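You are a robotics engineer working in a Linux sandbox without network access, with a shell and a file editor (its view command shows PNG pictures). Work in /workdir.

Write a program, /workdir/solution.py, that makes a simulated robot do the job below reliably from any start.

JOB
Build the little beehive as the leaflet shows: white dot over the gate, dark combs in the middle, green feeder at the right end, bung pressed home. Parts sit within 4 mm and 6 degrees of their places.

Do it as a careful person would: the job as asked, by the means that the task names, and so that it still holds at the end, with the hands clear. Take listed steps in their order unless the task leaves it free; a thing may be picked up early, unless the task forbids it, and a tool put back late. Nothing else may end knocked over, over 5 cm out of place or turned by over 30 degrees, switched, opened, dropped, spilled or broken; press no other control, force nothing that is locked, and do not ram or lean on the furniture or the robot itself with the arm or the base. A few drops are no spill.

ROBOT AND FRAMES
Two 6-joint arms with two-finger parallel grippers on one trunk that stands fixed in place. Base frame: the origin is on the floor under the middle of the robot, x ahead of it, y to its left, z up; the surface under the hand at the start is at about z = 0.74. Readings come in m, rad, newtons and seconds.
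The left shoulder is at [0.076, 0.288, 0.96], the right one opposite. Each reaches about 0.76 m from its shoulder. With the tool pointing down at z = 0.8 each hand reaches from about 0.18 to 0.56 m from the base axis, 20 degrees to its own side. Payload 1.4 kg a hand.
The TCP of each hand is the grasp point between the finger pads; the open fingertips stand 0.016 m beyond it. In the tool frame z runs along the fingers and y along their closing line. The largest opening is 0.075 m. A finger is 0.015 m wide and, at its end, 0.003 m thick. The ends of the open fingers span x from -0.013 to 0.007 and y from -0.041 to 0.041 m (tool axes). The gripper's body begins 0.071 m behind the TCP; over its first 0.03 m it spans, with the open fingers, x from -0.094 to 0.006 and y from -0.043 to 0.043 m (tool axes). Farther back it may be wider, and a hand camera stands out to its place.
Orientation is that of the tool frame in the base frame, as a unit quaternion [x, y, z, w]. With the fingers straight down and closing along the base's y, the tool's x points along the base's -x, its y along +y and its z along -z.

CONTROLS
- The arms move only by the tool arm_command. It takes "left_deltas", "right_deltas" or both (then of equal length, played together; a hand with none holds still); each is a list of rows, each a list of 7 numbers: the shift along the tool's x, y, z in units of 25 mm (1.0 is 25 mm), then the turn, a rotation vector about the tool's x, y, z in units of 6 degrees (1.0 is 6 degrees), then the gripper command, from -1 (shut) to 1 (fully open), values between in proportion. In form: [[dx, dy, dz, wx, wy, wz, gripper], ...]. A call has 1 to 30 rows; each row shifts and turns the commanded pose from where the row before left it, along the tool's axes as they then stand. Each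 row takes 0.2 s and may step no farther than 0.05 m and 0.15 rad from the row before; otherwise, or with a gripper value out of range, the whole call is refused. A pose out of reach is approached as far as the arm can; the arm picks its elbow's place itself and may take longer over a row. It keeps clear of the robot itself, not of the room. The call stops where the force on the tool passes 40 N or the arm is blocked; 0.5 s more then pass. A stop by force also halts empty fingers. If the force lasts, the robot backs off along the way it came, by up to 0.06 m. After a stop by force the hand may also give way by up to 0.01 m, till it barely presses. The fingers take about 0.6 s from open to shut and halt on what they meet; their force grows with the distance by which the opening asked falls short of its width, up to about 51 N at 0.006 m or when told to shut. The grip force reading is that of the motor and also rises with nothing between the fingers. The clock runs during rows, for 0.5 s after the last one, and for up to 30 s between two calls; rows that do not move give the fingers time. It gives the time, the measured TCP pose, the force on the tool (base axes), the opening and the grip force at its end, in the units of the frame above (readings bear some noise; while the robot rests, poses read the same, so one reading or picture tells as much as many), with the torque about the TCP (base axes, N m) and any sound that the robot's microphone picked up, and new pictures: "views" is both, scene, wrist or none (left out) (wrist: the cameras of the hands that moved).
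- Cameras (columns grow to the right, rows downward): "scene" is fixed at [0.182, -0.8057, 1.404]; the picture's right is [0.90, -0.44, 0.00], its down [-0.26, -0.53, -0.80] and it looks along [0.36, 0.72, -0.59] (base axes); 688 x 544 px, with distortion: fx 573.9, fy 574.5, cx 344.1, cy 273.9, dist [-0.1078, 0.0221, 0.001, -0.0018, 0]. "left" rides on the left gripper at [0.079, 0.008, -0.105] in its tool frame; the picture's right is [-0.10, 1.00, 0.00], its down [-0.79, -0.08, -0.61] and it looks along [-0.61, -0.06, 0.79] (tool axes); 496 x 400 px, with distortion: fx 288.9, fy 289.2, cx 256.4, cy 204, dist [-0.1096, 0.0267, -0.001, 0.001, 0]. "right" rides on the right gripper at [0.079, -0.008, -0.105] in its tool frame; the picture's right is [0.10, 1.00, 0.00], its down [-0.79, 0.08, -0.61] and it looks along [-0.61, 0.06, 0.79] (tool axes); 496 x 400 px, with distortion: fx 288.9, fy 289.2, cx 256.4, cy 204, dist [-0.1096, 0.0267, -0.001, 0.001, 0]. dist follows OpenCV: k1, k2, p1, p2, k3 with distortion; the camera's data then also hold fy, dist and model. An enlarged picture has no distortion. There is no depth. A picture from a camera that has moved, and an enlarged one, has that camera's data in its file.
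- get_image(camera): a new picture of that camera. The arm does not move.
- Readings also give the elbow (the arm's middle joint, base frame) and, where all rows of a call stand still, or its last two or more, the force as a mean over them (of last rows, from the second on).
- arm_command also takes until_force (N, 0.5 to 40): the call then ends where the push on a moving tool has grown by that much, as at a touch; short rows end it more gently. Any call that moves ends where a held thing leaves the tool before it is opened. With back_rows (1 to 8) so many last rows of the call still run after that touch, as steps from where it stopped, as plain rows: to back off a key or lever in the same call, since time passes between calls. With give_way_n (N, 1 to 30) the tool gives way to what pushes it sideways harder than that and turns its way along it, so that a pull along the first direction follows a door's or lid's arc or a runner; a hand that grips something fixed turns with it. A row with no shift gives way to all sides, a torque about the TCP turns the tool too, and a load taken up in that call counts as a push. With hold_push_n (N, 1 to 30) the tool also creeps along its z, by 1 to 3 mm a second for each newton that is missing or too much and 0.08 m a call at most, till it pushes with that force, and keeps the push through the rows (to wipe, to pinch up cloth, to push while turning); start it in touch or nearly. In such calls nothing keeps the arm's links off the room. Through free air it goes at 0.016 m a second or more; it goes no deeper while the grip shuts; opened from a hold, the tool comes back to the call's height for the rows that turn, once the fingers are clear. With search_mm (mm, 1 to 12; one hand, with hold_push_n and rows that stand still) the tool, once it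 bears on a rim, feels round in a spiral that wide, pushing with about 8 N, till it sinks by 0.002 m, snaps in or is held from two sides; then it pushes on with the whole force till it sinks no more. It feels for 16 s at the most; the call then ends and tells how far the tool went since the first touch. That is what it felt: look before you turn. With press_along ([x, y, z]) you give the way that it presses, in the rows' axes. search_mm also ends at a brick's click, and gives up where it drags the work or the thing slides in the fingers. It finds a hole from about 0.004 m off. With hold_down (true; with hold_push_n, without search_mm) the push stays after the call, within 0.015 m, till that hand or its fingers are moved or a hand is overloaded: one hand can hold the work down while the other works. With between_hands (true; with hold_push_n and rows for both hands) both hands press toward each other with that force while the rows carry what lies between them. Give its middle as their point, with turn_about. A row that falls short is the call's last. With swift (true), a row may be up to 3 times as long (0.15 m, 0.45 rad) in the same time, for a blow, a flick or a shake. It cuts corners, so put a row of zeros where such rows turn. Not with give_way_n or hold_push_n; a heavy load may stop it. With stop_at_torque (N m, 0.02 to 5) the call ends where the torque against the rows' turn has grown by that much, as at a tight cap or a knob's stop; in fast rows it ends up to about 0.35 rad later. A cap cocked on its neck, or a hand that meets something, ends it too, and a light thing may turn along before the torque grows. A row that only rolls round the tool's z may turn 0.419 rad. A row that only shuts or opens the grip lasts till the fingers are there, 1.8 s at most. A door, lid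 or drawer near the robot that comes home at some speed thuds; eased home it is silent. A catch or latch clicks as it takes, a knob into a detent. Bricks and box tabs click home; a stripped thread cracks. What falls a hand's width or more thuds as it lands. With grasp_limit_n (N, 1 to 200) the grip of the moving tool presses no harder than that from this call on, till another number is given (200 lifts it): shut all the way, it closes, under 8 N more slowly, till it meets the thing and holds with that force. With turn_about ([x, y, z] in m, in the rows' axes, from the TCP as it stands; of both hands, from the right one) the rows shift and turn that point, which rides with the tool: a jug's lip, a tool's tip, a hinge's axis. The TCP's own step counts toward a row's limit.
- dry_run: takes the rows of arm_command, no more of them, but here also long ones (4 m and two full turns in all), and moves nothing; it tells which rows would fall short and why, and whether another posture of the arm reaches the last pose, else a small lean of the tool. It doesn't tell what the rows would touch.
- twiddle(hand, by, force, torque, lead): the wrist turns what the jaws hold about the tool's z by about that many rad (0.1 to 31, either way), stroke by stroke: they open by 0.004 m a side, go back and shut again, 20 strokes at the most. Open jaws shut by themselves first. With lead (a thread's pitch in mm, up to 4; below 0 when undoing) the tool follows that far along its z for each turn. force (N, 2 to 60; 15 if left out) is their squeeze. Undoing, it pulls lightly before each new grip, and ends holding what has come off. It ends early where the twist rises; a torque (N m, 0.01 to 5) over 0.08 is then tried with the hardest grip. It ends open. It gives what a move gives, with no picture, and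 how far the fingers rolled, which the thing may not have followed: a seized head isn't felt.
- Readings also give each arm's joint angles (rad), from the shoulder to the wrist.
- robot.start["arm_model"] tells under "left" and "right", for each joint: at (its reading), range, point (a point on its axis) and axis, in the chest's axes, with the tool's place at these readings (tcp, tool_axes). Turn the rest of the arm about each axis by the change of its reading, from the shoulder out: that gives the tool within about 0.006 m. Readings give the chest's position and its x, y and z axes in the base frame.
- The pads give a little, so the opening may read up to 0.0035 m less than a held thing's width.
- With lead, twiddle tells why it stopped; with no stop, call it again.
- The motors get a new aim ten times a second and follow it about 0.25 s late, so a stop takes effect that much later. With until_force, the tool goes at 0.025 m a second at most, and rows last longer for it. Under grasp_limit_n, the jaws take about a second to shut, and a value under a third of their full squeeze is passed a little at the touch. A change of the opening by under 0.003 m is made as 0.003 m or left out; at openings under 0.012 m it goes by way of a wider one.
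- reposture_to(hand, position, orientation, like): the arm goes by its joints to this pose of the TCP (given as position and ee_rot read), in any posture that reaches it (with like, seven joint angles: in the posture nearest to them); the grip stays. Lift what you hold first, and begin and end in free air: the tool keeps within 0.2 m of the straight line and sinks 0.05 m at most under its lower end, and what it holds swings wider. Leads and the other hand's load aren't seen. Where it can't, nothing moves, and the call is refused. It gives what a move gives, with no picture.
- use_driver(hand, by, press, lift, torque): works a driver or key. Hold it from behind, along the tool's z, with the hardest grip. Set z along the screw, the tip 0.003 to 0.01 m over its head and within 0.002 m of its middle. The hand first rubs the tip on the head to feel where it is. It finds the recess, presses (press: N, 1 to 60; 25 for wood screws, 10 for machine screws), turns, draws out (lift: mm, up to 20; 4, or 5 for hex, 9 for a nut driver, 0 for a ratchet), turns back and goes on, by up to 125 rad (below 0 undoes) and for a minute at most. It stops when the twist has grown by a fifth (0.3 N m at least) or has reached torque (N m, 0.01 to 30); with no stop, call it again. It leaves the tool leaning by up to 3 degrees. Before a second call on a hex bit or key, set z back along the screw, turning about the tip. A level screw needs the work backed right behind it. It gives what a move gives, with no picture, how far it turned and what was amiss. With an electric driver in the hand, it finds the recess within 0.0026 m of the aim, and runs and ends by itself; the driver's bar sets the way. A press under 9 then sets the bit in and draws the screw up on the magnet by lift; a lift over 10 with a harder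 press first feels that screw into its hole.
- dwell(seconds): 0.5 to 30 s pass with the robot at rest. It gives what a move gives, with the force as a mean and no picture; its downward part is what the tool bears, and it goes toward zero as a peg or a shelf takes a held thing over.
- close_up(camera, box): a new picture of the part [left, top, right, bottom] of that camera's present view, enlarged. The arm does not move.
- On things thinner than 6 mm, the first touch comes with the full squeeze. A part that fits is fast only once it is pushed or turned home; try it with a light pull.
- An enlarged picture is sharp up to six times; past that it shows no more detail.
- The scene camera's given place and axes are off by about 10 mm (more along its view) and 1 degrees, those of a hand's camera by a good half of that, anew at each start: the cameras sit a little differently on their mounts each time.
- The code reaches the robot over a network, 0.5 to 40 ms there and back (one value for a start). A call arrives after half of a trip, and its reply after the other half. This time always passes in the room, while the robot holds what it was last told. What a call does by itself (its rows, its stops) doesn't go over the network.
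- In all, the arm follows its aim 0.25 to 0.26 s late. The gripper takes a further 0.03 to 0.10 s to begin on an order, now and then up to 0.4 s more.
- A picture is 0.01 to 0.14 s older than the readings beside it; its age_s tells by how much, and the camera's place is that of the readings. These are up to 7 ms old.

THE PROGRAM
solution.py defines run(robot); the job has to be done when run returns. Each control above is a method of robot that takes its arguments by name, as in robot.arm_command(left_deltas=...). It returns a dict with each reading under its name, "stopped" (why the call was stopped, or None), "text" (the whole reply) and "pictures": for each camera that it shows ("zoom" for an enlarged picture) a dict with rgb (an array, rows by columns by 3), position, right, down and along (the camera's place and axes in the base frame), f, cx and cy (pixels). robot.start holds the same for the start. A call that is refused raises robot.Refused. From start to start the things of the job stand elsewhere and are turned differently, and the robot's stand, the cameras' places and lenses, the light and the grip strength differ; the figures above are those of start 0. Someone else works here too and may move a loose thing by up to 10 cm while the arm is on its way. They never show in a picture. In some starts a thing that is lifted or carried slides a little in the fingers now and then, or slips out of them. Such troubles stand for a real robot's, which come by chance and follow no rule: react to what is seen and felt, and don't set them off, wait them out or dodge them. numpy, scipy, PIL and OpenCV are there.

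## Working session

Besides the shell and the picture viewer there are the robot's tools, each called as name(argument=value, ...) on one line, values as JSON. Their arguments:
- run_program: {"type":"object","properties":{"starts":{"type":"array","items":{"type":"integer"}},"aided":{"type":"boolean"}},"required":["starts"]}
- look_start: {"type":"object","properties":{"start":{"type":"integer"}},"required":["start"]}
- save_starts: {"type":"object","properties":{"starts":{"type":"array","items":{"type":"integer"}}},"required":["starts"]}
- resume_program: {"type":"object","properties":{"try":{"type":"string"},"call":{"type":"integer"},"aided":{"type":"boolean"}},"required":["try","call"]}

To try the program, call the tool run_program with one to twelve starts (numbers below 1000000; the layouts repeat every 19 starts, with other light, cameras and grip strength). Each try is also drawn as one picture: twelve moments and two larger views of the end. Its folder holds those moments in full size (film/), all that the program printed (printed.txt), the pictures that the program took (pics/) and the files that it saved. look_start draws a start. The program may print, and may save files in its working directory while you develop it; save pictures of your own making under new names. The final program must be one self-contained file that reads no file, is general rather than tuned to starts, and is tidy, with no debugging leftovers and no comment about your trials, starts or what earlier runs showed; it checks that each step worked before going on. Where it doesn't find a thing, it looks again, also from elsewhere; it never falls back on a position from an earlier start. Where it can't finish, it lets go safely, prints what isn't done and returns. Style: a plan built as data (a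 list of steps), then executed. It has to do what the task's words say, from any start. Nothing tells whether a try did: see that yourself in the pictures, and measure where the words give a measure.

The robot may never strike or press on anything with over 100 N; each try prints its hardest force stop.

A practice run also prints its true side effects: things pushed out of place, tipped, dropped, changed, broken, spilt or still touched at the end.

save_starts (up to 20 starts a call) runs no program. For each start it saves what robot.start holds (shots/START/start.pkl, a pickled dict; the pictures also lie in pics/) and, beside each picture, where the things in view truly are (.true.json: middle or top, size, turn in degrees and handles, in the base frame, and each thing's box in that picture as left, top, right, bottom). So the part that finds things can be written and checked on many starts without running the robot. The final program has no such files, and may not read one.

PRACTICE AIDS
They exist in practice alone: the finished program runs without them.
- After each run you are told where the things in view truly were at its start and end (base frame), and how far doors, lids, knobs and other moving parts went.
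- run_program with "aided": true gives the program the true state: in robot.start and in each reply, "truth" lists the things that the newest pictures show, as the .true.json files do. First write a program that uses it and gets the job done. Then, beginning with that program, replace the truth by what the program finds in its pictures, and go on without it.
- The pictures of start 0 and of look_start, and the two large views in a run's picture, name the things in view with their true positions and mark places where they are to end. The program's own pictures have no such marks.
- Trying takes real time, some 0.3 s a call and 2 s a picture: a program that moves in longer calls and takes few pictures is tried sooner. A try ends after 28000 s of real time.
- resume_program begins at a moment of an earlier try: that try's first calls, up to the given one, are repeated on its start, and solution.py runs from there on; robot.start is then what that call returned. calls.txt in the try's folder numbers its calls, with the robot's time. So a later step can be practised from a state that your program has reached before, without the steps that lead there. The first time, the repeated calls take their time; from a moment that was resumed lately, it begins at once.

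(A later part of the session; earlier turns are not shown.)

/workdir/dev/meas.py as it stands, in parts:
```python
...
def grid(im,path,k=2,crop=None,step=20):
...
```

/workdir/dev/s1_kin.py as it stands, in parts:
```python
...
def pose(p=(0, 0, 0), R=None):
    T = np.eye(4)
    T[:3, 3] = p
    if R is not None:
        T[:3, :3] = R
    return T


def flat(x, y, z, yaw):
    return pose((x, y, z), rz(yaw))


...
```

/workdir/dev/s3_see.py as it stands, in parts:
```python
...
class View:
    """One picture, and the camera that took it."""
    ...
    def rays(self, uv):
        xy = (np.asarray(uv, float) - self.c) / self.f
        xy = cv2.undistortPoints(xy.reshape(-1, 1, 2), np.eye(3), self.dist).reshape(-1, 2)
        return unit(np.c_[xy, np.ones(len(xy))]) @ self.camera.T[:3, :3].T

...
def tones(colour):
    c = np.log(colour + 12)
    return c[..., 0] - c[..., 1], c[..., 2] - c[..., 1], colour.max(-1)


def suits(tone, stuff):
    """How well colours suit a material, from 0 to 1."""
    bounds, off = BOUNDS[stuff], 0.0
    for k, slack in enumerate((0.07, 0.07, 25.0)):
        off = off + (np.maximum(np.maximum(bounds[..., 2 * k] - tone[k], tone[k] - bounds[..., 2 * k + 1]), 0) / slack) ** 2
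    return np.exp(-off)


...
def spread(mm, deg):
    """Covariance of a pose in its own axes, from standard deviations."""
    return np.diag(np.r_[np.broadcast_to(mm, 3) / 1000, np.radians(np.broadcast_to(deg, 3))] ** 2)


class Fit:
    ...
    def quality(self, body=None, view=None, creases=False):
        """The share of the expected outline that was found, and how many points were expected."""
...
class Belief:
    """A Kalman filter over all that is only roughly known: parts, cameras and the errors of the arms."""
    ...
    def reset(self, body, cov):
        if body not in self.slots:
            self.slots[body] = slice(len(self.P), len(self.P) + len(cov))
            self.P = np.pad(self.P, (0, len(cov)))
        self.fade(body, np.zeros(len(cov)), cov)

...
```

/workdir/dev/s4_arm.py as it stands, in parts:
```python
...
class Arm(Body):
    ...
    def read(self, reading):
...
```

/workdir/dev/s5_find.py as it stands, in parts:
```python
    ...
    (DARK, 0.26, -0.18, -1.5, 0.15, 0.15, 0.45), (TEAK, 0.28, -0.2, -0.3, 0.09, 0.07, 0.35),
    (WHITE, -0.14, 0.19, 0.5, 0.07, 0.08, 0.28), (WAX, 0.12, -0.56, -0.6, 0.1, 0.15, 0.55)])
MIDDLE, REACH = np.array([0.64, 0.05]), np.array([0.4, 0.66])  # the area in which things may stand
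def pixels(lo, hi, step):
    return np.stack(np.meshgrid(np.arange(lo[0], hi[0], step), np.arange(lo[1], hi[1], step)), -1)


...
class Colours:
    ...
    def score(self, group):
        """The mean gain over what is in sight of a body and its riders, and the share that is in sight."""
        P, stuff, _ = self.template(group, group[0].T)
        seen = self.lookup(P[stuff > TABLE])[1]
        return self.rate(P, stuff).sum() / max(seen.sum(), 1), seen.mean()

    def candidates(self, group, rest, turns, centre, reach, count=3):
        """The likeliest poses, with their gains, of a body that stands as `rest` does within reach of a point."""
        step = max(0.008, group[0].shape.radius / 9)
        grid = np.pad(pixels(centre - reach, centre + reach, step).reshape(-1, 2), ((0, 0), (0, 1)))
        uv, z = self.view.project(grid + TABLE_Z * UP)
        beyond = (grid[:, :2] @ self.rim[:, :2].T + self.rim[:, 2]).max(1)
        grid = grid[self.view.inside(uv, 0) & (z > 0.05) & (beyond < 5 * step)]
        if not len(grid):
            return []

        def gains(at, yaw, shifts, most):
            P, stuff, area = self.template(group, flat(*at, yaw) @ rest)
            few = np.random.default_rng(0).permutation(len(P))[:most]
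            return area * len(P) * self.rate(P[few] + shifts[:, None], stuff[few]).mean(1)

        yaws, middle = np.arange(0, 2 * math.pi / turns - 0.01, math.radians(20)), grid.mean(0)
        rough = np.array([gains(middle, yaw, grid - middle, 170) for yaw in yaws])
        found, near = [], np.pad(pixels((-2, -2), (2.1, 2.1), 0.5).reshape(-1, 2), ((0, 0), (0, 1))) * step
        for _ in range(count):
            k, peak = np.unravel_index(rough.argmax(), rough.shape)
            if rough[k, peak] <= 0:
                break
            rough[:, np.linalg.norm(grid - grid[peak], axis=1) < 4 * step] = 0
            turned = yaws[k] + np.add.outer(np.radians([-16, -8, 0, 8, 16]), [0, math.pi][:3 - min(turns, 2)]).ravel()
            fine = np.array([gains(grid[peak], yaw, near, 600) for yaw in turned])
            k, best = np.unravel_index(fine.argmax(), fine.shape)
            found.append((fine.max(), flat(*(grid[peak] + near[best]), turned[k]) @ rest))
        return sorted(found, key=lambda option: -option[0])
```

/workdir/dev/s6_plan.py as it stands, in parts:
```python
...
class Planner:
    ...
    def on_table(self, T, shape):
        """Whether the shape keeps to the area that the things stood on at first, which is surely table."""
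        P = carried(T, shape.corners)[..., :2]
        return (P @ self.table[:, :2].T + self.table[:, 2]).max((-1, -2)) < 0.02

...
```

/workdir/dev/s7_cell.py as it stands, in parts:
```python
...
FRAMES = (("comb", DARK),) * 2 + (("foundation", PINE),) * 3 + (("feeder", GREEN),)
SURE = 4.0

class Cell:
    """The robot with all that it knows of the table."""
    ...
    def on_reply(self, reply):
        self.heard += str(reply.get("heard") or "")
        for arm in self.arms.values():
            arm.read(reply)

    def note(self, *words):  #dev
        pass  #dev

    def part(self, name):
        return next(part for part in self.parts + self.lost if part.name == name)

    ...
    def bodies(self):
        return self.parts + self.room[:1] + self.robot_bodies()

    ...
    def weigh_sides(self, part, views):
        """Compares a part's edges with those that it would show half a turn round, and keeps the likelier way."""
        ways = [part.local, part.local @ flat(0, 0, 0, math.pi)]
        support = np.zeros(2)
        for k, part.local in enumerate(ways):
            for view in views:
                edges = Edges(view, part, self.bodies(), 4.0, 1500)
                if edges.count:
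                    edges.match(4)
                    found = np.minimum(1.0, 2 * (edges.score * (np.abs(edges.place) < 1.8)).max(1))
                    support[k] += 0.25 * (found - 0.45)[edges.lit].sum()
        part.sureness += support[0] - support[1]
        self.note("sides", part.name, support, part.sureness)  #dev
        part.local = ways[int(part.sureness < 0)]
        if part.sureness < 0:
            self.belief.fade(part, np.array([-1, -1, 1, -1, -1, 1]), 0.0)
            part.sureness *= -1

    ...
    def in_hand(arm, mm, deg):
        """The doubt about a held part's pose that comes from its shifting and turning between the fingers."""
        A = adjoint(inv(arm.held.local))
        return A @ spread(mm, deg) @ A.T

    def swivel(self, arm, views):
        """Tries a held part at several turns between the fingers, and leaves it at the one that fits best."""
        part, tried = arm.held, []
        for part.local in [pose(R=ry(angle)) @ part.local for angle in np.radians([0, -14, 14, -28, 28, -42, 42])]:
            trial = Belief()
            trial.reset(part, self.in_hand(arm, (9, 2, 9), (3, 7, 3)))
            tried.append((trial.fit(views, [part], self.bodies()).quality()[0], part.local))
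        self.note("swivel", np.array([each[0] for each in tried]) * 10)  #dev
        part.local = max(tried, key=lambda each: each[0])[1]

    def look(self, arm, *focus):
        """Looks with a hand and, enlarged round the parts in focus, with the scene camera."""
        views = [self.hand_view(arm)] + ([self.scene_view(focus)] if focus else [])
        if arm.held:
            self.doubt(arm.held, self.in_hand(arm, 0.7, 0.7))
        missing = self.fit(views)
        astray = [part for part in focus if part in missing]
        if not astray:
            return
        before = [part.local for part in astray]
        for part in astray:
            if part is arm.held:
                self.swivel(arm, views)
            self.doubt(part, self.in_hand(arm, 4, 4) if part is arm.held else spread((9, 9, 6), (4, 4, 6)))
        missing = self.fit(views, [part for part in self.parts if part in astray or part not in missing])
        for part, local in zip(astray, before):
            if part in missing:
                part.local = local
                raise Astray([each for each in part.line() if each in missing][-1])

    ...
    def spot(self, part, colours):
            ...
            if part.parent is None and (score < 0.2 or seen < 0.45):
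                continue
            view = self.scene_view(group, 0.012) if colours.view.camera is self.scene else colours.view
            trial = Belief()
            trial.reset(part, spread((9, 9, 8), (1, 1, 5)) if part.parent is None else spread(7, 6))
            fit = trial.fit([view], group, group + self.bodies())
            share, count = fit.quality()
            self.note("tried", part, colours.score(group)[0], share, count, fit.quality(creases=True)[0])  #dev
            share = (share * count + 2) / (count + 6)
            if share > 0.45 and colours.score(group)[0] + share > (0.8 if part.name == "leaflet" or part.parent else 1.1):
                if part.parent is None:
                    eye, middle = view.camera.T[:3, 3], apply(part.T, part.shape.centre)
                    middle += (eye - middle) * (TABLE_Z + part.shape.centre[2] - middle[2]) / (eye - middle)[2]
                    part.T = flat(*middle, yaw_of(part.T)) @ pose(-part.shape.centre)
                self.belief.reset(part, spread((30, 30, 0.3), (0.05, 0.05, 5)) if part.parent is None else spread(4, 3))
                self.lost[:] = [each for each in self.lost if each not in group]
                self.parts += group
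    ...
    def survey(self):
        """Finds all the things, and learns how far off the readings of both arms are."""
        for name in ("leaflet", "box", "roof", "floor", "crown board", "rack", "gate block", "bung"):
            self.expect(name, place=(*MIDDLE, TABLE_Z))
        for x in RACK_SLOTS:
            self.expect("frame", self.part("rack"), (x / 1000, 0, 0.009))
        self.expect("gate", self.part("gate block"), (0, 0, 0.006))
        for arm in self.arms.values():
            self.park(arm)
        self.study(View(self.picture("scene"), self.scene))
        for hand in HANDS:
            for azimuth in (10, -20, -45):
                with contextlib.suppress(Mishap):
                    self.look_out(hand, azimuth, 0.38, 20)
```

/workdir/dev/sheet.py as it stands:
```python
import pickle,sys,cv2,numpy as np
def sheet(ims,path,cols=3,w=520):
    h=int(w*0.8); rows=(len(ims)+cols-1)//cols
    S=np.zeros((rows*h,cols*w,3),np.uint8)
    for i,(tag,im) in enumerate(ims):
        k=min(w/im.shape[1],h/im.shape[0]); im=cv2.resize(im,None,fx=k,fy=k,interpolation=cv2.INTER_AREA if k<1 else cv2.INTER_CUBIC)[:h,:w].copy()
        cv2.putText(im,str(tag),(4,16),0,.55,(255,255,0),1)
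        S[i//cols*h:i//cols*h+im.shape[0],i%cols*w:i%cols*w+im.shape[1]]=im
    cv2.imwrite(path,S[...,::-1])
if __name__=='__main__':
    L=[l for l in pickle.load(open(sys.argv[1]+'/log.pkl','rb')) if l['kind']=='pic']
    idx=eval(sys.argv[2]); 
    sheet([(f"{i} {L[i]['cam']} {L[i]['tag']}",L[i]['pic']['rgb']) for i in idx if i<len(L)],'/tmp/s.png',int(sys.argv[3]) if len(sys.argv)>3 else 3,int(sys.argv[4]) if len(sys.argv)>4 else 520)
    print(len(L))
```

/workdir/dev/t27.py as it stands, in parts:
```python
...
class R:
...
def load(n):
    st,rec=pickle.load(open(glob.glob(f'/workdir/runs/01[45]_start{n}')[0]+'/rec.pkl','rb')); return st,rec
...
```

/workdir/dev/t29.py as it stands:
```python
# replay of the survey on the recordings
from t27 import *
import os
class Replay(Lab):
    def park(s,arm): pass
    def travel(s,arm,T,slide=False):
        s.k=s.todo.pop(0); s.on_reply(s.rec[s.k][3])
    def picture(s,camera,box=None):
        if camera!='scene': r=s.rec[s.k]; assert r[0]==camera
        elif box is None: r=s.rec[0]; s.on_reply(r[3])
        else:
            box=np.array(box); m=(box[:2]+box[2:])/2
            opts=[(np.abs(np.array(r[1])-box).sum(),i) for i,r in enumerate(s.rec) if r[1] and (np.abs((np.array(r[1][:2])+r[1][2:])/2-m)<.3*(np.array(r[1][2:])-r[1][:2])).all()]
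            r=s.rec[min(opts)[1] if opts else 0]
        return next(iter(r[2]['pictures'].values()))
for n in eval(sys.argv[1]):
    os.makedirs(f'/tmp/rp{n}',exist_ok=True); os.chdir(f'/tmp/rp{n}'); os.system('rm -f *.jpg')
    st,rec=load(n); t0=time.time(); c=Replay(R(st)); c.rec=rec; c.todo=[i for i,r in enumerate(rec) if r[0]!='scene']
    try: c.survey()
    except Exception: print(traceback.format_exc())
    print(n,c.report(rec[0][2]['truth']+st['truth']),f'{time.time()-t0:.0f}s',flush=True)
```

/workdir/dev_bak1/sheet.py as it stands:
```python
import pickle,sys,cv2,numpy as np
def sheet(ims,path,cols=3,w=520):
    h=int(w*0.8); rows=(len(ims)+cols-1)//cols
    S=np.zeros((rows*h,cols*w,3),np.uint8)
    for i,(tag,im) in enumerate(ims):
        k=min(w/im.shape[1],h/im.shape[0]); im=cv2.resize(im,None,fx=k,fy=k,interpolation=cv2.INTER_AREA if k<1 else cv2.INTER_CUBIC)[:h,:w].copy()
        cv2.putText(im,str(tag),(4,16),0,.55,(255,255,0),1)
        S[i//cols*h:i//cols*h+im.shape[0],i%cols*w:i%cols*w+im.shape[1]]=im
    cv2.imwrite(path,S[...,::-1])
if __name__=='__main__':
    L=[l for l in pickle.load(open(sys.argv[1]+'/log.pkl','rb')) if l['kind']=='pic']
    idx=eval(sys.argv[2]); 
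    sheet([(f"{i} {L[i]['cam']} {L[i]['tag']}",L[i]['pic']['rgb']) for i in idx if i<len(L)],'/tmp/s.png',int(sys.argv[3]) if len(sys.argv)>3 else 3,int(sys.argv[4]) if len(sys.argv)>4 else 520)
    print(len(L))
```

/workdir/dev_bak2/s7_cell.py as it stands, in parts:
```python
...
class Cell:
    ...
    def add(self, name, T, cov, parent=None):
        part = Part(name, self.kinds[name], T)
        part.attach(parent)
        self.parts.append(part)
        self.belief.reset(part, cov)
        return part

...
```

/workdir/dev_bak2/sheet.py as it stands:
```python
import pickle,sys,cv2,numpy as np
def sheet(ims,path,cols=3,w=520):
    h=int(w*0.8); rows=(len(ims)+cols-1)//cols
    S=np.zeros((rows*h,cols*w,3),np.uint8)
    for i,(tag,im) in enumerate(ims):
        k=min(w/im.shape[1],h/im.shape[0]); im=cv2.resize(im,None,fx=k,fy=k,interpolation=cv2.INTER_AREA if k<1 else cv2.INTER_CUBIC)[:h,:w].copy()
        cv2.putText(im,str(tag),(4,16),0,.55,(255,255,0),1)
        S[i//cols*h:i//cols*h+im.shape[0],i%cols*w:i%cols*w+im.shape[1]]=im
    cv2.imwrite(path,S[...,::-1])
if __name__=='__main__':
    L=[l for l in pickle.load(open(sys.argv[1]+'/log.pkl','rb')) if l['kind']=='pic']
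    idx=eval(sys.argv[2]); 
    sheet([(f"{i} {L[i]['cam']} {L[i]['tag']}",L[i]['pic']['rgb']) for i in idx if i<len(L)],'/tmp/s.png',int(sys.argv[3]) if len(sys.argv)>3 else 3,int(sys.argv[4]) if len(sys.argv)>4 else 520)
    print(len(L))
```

```bash
cd /workdir/dev; cat > t30.py <<'EOF'
from t27 import *
for n in (19,22,25,27,33,35,31):
    st,rec=load(n); c=Cell(R(st)); c.on_reply(rec[0][3]); v=View(rec[0][2]['pictures']['scene'],c.scene)
    uv=pixels((0,0),v.size,2).reshape(-1,2); rays=v.rays(uv); col=v.soft[::2,::2].reshape(-1,3); eye=c.scene.T[:3,3]
    xy=on_table(eye,rays)[:,:2]; bare=(np.abs(xy-MIDDLE)<REACH-.1).all(1)&(suits(tones(col),TABLE)>.6)
    k=np.log(col+12)-np.log(np.median(col[bare],0)+12); k=np.c_[k[:,0]-k[:,1],k[:,2]-k[:,1],k[:,1]]
    w=(k[:,0]<-.22)&(k[:,0]>-.45)&(k[:,1]>.1)&(k[:,1]<.3)
    np.set_printoptions(precision=2); print(n,w.mean().round(2),np.percentile(k[w],[5,50,95],axis=0).T.ravel())
EOF
python3 t30.py; grep -E "floor" /tmp/rp28/log.txt /tmp/rp29/log.txt | cut -c1-200; grep leaflet /tmp/rp25/log.txt /tmp/rp32/log.txt /tmp/rp35/log.txt | head -40
```

```text
19 0.13 [-0.38 -0.33 -0.24  0.17  0.2   0.26 -1.02  0.11  0.22]
22 0.13 [-0.4  -0.31 -0.27  0.13  0.19  0.21 -1.2   0.09  0.19]
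25 0.21 [-0.35 -0.31 -0.27  0.14  0.18  0.2  -0.66 -0.16  0.02]
27 0.22 [-0.35 -0.32 -0.27  0.16  0.18  0.2  -0.57 -0.11  0.06]
33 0.2 [-0.34 -0.3  -0.27  0.13  0.18  0.2  -0.64 -0.05  0.21]
35 0.15 [-0.36 -0.31 -0.22  0.18  0.2   0.27 -1.1   0.12  0.26]
31 0.14 [-0.39 -0.31 -0.28  0.12  0.19  0.21 -1.38  0.06  0.19]
/tmp/rp28/log.txt:[0 0s 5] candidate floor (575,135,740,104) 0.48 1.00
/tmp/rp28/log.txt:[0 0s 5] tried floor (582,149,729,98) 0.51 0.73 103.00 0.50
/tmp/rp28/log.txt:[0 0s 5] sides floor [ -5.5 -13.3] 7.7736663818359375
/tmp/rp28/log.txt:[0 0s 10] sides floor [11.7 11.7] 7.839181900024414
/tmp/rp28/log.txt:[0 0s 11] sides floor [-0.1  4.7] 2.9576557278633118
/tmp/rp28/log.txt:[0 0s 11] sides floor [-2.9 -1.2] 1.2924438118934631
/tmp/rp28/log.txt:[0 0s 12] sides floor [0. 0.] 1.2924438118934631
/tmp/rp28/log.txt:[0 0s 12] sides floor [6.4 8.8] -1.1408266425132751
/tmp/rp28/log.txt:[0 0s 12] sides floor [6.8 3.5] 4.435978829860687
/tmp/rp29/log.txt:[0 0s 5] candidate floor (566,163,740,88) 0.70 1.00
/tmp/rp29/log.txt:[0 0s 5] tried floor (545,154,746,86) 0.59 0.59 209.00 0.58
/tmp/rp29/log.txt:[0 0s 5] sides floor [25.7 33.6] -7.9835205078125
/tmp/rp29/log.txt:[0 0s 10] sides floor [10.  10.5] 7.470402717590332
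/tmp/rp29/log.txt:[0 0s 10] sides floor [11.8  9.2] 10.124452590942383
/tmp/rp29/log.txt:[0 0s 10] sides floor [3.1 2.1] 11.148579835891724
/tmp/rp29/log.txt:[0 0s 10] sides floor [0. 0.] 11.148579835891724
/tmp/rp29/log.txt:[0 0s 11] sides floor [2.4 3.2] 10.382834672927856
/tmp/rp29/log.txt:[0 0s 11] sides floor [11.1  9.8] 11.58739686012268
/tmp/rp25/log.txt:[0 0s 2] candidate leaflet (936,71,740,-172) 0.13 1.00
/tmp/rp25/log.txt:[0 0s 2] candidate leaflet (950,-48,740,176) 0.13 1.00
/tmp/rp25/log.txt:[0 0s 2] candidate leaflet (891,100,740,-172) 0.11 1.00
/tmp/rp25/log.txt:[0 0s 10] candidate leaflet (1054,-210,740,-88) 0.25 0.45
/tmp/rp25/log.txt:[0 0s 10] tried leaflet (1056,-207,750,-92) 0.29 0.39 36.00 0.47
/tmp/rp25/log.txt:[0 0s 10] candidate leaflet (921,-62,740,-56) 0.26 0.64
/tmp/rp25/log.txt:[0 0s 10] tried leaflet (915,-67,737,-59) 0.29 0.41 55.00 0.38
/tmp/rp25/log.txt:[0 0s 10] candidate leaflet (950,86,740,-136) 0.27 0.41
/tmp/rp25/log.txt:[0 0s 11] candidate leaflet (1010,-62,740,-172) 0.26 0.74
/tmp/rp25/log.txt:[0 0s 11] tried leaflet (1009,-64,732,-171) 0.26 0.28 43.00 0.29
/tmp/rp25/log.txt:[0 0s 11] candidate leaflet (1039,-181,740,-104) 0.17 0.70
/tmp/rp25/log.txt:[0 0s 11] candidate leaflet (980,-48,740,-140) 0.21 0.65
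/tmp/rp25/log.txt:[0 0s 11] tried leaflet (974,-61,745,-145) 0.20 0.23 47.00 0.21
/tmp/rp25/log.txt:[0 0s 12] candidate leaflet (1084,-373,740,-164) 0.71 0.10
/tmp/rp25/log.txt:[0 0s 12] candidate leaflet (980,-181,740,-36) 0.27 0.39
/tmp/rp25/log.txt:[0 0s 12] candidate leaflet (743,-77,740,8) 0.27 0.24
/tmp/rp25/log.txt:[0 0s 12] candidate leaflet (876,12,740,-104) 0.28 0.45
/tmp/rp25/log.txt:[0 0s 12] candidate leaflet (1069,248,740,-88) 0.30 0.36
/tmp/rp25/log.txt:[0 0s 12] candidate leaflet (965,115,740,-124) 0.31 0.52
/tmp/rp25/log.txt:[0 0s 12] tried leaflet (968,115,735,-124) 0.36 0.37 53.00 0.36
/tmp/rp25/log.txt:[0 0s 13] candidate leaflet (1024,189,740,-36) 0.29 0.65
/tmp/rp25/log.txt:[0 0s 13] tried leaflet (1035,177,739,-46) 0.27 0.21 45.00 0.27
/tmp/rp25/log.txt:[0 0s 13] candidate leaflet (950,160,740,-40) 0.28 0.64
/tmp/rp25/log.txt:[0 0s 13] tried leaflet (958,147,746,-48) 0.27 0.26 27.00 0.26
/tmp/rp25/log.txt:[0 0s 13] candidate leaflet (921,100,740,-36) 0.28 0.65
/tmp/rp25/log.txt:[0 0s 13] tried leaflet (930,91,743,-34) 0.28 0.15 40.00 0.24
/tmp/rp25/log.txt:[0 0s 14] candidate leaflet (832,189,740,-76) 0.24 0.37
/tmp/rp25/log.txt:[0 0s 14] candidate leaflet (654,86,740,56) 0.46 0.64
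/tmp/rp25/log.txt:[0 0s 14] tried leaflet (646,93,734,62) 0.45 0.40 12.00 0.39
/tmp/rp25/log.txt:[0 0s 14] candidate leaflet (936,115,740,4) 0.23 0.59
/tmp/rp25/log.txt:[0 0s 14] tried leaflet (915,105,745,9) 0.21 0.29 50.00 0.30
/tmp/rp32/log.txt:[0 0s 2] candidate leaflet (1010,618,740,-100) 0.20 0.95
/tmp/rp32/log.txt:[0 0s 2] tried leaflet (1006,620,740,-90) 0.18 0.14 67.00 0.13
/tmp/rp32/log.txt:[0 0s 2] candidate leaflet (995,752,740,-144) 0.21 0.68
/tmp/rp32/log.txt:[0 0s 2] tried leaflet (996,749,739,-144) 0.21 0.09 51.00 0.11
/tmp/rp32/log.txt:[0 0s 2] candidate leaflet (936,737,740,-164) 0.20 0.85
/tmp/rp32/log.txt:[0 0s 2] tried leaflet (931,738,737,-163) 0.19 0.15 50.00 0.10
/tmp/rp32/log.txt:[0 0s 10] candidate leaflet (921,41,740,176) 0.28 0.68
/tmp/rp32/log.txt:[0 0s 10] tried leaflet (925,45,735,177) 0.29 0.29 63.00 0.31
/tmp/rp32/log.txt:[0 0s 10] candidate leaflet (802,115,740,160) 0.29 0.76
```

```bash
cd /workdir/dev; python3 - <<'EOF'
s=open('s5_find.py').read()
s=s.replace('''        yaws, middle = np.arange(0, 2 * math.pi / turns - 0.01, math.radians(20)), grid.mean(0)
        rough = np.array([gains(middle, yaw, grid - middle, 170) for yaw in yaws])
''','''        yaws = np.arange(0, 2 * math.pi / turns - 0.01, math.radians(20))
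        rough, tiles = np.zeros((len(yaws), len(grid))), (grid - grid.min(0)) // (0.28, 0.45, 1) @ (1, 10, 0)
        for tile in tiles == np.unique(tiles)[:, None]:
            middle = grid[tile].mean(0)
            rough[:, tile] = [gains(middle, yaw, grid[tile] - middle, 170) for yaw in yaws]
''')
s=s.replace("(WAX, 0.12, -0.56, -0.6, 0.1, 0.15, 0.55)])","(WAX, 0.12, -0.56, -0.6, 0.1, 0.15, 0.55),\n    (ANY, -0.32, 0.19, -0.2, 0.06, 0.05, 0.5)])")
s=s.replace("np.add.outer(np.radians([-16, -8, 0, 8, 16]), [0, math.pi][:3 - min(turns, 2)]).ravel()","np.radians([-16, -8, 0, 8, 16])")
open('s5_find.py','w').write(s)
s=open('s7_cell.py').read()
s=s.replace('"roof", "floor", "crown board", "rack", "gate block"','"roof", "rack", "floor", "crown board", "gate block"')
a=s.index("            trial = Belief()\n            trial.reset(part, spread((9"); b=s.index("            share = (share * count")
s=s[:a]+'''            ways = [part.local] + [part.local @ HALF_TURN] * (part.sureness < SURE)
            share, count = self.best_of(part, ways, spread((9, 9, 8), (1, 1, 5)) if part.parent is None else spread(7, 6), [view])
            self.note("tried", part, colours.score(group)[0], share, count, 0)  #dev
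'''+s[b:]
a=s.index("    def swivel(self"); b=s.index("    def look(self")
s=s[:a]+'''    def best_of(self, part, starts, cov, views):
        """Fits a part on trial from each start and leaves it where it fits best; gives the quality of that fit."""
        group, tried = self.group(part), []
        for part.local in starts:
            trial = Belief()
            trial.reset(part, cov)
            fit = trial.fit(views, group, group + [body for body in self.bodies() if body not in group])
            tried.append((fit.quality(creases=True), part.local))
        self.note("best of", np.array([each[0][0] for each in tried]) * 10) if len(starts) > 1 else 0  #dev
        quality, part.local = max(tried, key=lambda each: (each[0][0] * each[0][1] + 2) / (each[0][1] + 6))
        return quality

'''+s[b:]
s=s.replace('''                self.swivel(arm, views)
''','''                swivelled = [pose(R=ry(angle)) @ part.local for angle in np.radians([0, -14, 14, -28, 28, -42, 42])]
                self.best_of(part, swivelled, self.in_hand(arm, (9, 2, 9), (3, 7, 3)), views)
''')
s=s.replace("part.local @ flat(0, 0, 0, math.pi)]","part.local @ HALF_TURN]").replace("SURE = 4.0","HALF_TURN = flat(0, 0, 0, math.pi)\nSURE = 4.0")
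open('s7_cell.py','w').write(s)
EOF
export OMP_NUM_THREADS=1 OPENBLAS_NUM_THREADS=1; python3 t29.py "range(19,28)" > /tmp/a.txt 2>&1 & python3 t29.py "[28,29,30,31,32,33,34,35,37]" > /tmp/b.txt 2>&1; wait; cat /tmp/a.txt /tmp/b.txt | sed 's/com.*gat/gat/'; cd /tmp; for n in leaflet box roof floor crown rack gate bung; do echo $n; grep -h "tried $n" rp*/log.txt | awk '{printf "%s/%s/%d ", $(NF-3),$(NF-2),$(NF-1)} END {print ""}'; done; grep -h frames rp*/log.txt | cut -c1-120 | sed 's/.*frames//' | sort | uniq -c | head -20
```

```text
19  box 1,-0[4] roo 2,0 rac 2,0 gat 1,-0 bun 1,8 11s
20  box 1,0[17] roo 5,0 rac 5,0 gat 2,1 bun 3,1 11s
21  box 4,-0[11] roo 5,-0 rac 5,-1 gat 2,-1 bun 3,1 12s
22  box 7,-0[13] roo 5,-1 rac 1,-1 gat 3,-1 bun 1,3 12s
23  box 1,0[14] roo 1,0 rac 1,-0 gat 1,-0 bun 1,-0 13s
24  box 4,-0[14] roo 2,0 rac 2,-0 gat 4,-0 bun 3,7 12s
25  box 2,0[8] roo 2,0 rac 2,-0 gat 1,-0 bun 1,-9 13s
26  box 3,-0[12] roo 2,-0 rac 1,-0 gat 1,-0 bun 0,-2 12s
27  box 2,0[14] roo 2,0 rac 1,0 gat 1,-0 bun 1,9 11s
28  box 5,-0[11] roo 6,0 rac 3,0 gat 4,-0 bun 4,6 11s
29  box 3,-0[16] roo 5,-0 rac 4,0 gat 3,0 bun 4,-6 10s
30  box 6,0[17] roo 3,-1 rac 1,-0 gat 3,-0 bun 2,-3 11s
31  box 1,0[2] roo 2,-0 rac 1,0 gat 2,-0 bun 1,-1 13s
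/workdir/dev/s5_find.py:94: RuntimeWarning: Mean of empty slice.
  return self.rate(P, stuff).sum() / max(seen.sum(), 1), seen.mean()
numpy/_core/_methods.py:144: RuntimeWarning: invalid value encountered in scalar divide
  ret = ret.dtype.type(ret / rcount)
32  box 3,0[10] roo 4,0 rac 4,-0 gat 3,-0 bun 4,-4 17s
33  box 6,-0[16] roo 3,1 rac 2,0 gat 4,1 bun 3,1 12s
34  box 4,-0[15] roo 3,-0 rac 1,-0 gat 2,-0 bun 2,-7 12s
35  box 2,-0[6] roo 2,0 rac 1,0 gat 1,0 bun 1,-7 11s
37  box 8,-1[8] roo 6,-1 flo 6,-0[98] cro 7,0 gat 4,-0 gat 4,-0 rac 4,-0 com 4,0 fou 4,-0 fou 4,0 fee 5,-0 com 4,0 fou 5,0 bun 4,-6 13s
leaflet
0.37/0.80/131 0.36/0.59/105 0.39/0.72/144 0.40/0.78/165 0.36/0.75/184 0.36/0.56/115 0.30/0.86/139 0.39/0.71/112 0.33/0.79/170 0.27/0.69/128 0.33/0.61/132 0.35/0.77/197 0.38/0.64/111 0.68/0.07/193 0.15/0.06/333 2.32/0.12/404 0.34/0.57/41 0.33/0.63/156 0.35/0.81/160 0.39/0.67/180 0.40/0.78/188 
box
0.56/0.90/452 0.66/0.89/465 0.73/0.89/530 0.66/0.89/469 0.74/0.90/454 0.69/0.89/631 0.66/0.90/551 0.67/0.90/474 0.63/0.82/554 0.58/0.87/431 0.67/0.89/489 0.57/0.88/470 0.58/0.83/468 0.52/0.90/319 0.47/0.91/584 0.64/0.91/525 0.55/0.86/470 0.63/0.89/423 
roof
0.63/0.90/365 0.61/0.96/360 0.63/0.94/343 0.69/0.98/373 0.68/0.97/271 0.66/0.92/283 0.54/0.97/298 0.59/0.95/252 0.66/0.97/322 0.60/0.92/388 0.70/0.98/355 0.65/0.97/354 0.70/0.93/276 0.34/0.81/234 0.60/0.97/291 0.63/0.95/300 0.70/0.99/369 0.65/0.97/276 
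floor
0.75/0.95/590 0.72/0.98/550 0.71/0.96/600 0.76/0.94/526 0.73/0.98/599 0.75/0.90/604 0.61/0.95/639 0.75/0.95/537 0.73/0.96/688 0.71/0.93/486 0.73/0.95/552 0.65/0.78/576 0.77/0.95/594 0.33/0.36/579 0.37/0.27/674 0.31/0.24/713 0.62/0.88/184 0.71/0.93/628 0.69/0.94/651 0.77/0.92/643 0.80/0.95/699 
crown
0.80/0.96/404 0.76/0.99/367 0.81/0.99/316 0.78/0.98/315 0.77/0.98/360 0.72/0.86/383 0.78/0.98/410 0.59/0.93/250 0.78/0.98/416 0.73/0.93/415 0.64/0.86/333 0.79/0.98/318 0.80/0.87/343 0.72/0.96/378 0.68/0.95/382 0.75/0.98/318 0.81/0.98/387 0.80/0.98/375 
rack
0.65/0.76/1071 0.65/0.81/1018 0.60/0.83/1286 0.64/0.79/1052 0.70/0.78/1123 0.68/0.83/1153 0.46/0.81/1193 0.60/0.76/1063 0.59/0.83/1178 0.57/0.81/1078 0.65/0.80/1038 0.70/0.80/992 0.71/0.76/1029 0.42/0.81/1141 0.56/0.83/1140 0.52/0.80/1145 0.76/0.77/1002 0.32/0.18/262 0.32/0.12/1409 0.25/0.08/1551 0.36/0.87/234 
gate
0.46/0.88/252 0.48/0.91/245 0.55/0.79/292 0.53/0.91/273 0.49/0.84/278 0.55/0.91/262 0.57/0.90/270 0.55/0.84/268 0.57/0.81/294 0.41/0.92/261 0.56/0.84/356 0.52/0.85/349 0.46/0.91/261 0.66/0.75/82 0.49/0.89/239 0.58/0.84/255 0.55/0.81/280 0.50/0.68/272 
bung
0.70/0.98/45 0.69/0.97/61 0.73/0.95/52 0.68/0.98/65 0.71/0.96/66 0.72/0.90/70 0.72/0.97/69 0.69/0.97/56 0.68/0.95/74 0.32/0.55/23 0.31/0.25/62 0.29/0.62/18 0.10/0.29/13 0.30/0.25/9 0.74/0.88/24 0.68/0.96/63 0.69/0.97/70 0.43/0.19/14 0.35/0.29/13 0.33/0.25/10 0.37/0.22/21 0.32/0.28/25 0.31/0.24/24 0.63/0.85/19 0.26/0.38/41 0.19/0.36/43 0.18/0.34/46 0.35/0.23/19 0.31/0.34/24 0.32/0.19/18 0.69/1.00/21 0.66/0.91/66 0.66/0.97/50 0.69/0.96/66 0.23/0.23/18 0.25/0.20/30 0.27/0.25/10 0.39/0.37/23 0.40/0.39/24 0.31/0.27/24 0.67/0.90/17 
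      1  ['comb', 'foundation', 'foundation', 'feeder', 'comb', 'foundation'] [[6.2 6.2 0.4 0.4 0.4 0. ]
      1  ['comb', 'foundation', 'foundation', 'feeder', 'comb', 'foundation'] [[9.6 9.6 0.  0.  0.  0. ]
      6  ['comb', 'foundation', 'foundation', 'feeder', 'comb', 'foundation'] [[9.7 9.7 0.  0.  0.  0. ]
     10  ['comb', 'foundation', 'foundation', 'feeder', 'comb', 'foundation'] [[9.8 9.8 0.  0.  0.  0. ]
```

```bash
cd /workdir; ls; ls dev; wc -l dev/s*_*.py dev/lab.py dev/fake.py; cat solution.py | head -50
```

```text
dev
dev_bak1
dev_bak2
lay.py
pics
runs
shots
solution.py
start0
__pycache__
dv.py
fake.py
fitkin.py
lab.py
meas.py
models0.py
modfit.py
old_see.py
s1_kin.py
s2_shape.py
s3_see.py
s4_arm.py
s5_find.py
s6_plan.py
s7_cell.py
s8_job.py
sh.py
sheet.py
t1.py
t10.py
t11.py
t12.py
t13.py
t14.py
t15.py
t16.py
t17.py
t18.py
t19.py
t2.py
t20.py
t21.py
t22.py
t23.py
t24.py
t25.py
t26.py
t27.py
t28.py
t29.py
t3.py
t30.py
t4.py
t5.py
t6.py
t7.py
t8.py
t9.py
tr.py
xlib.py
   171 dev/s1_kin.py
   174 dev/s2_shape.py
   367 dev/s3_see.py
   288 dev/s4_arm.py
   126 dev/s5_find.py
   428 dev/s6_plan.py
   270 dev/s7_cell.py
   370 dev/s8_job.py
    91 dev/lab.py
    45 dev/fake.py
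  2330 total
import sys,os; sys.path.insert(0,'/workdir/dev')
from lab import *
class X(Lab):
    rec=[]
    def picture(s,camera,box=None):
        reply = s.robot.get_image(camera=camera) if box is None else s.robot.close_up(camera=camera, box=box)
        s.rec.append((camera,box,dict(reply),s.lastreply)); return next(iter(reply["pictures"].values()))
    def on_reply(s,r): s.lastreply={k:v for k,v in r.items() if k!='pictures'}; super().on_reply(r)
    def look(s,arm): s.hand_view(arm)
    def fit(s,*a,**k): pass
def run(robot):
    c=X(robot); c.snaps=[]
    try:
        c.from_truth()
        for p in c.parts:
            if p.name in('floor','box','rack','gate block','bung','crown board','roof'):
                c.scene_view(np.vstack([apply(p.T,p.shape.corners)+d for d in ([.015,.015,.02],[-.015,-.015,0])]))
        c.survey()
    except Exception: c.say(traceback.format_exc())
    finally: pickle.dump((robot.start,c.rec),open('rec.pkl','wb'))
```

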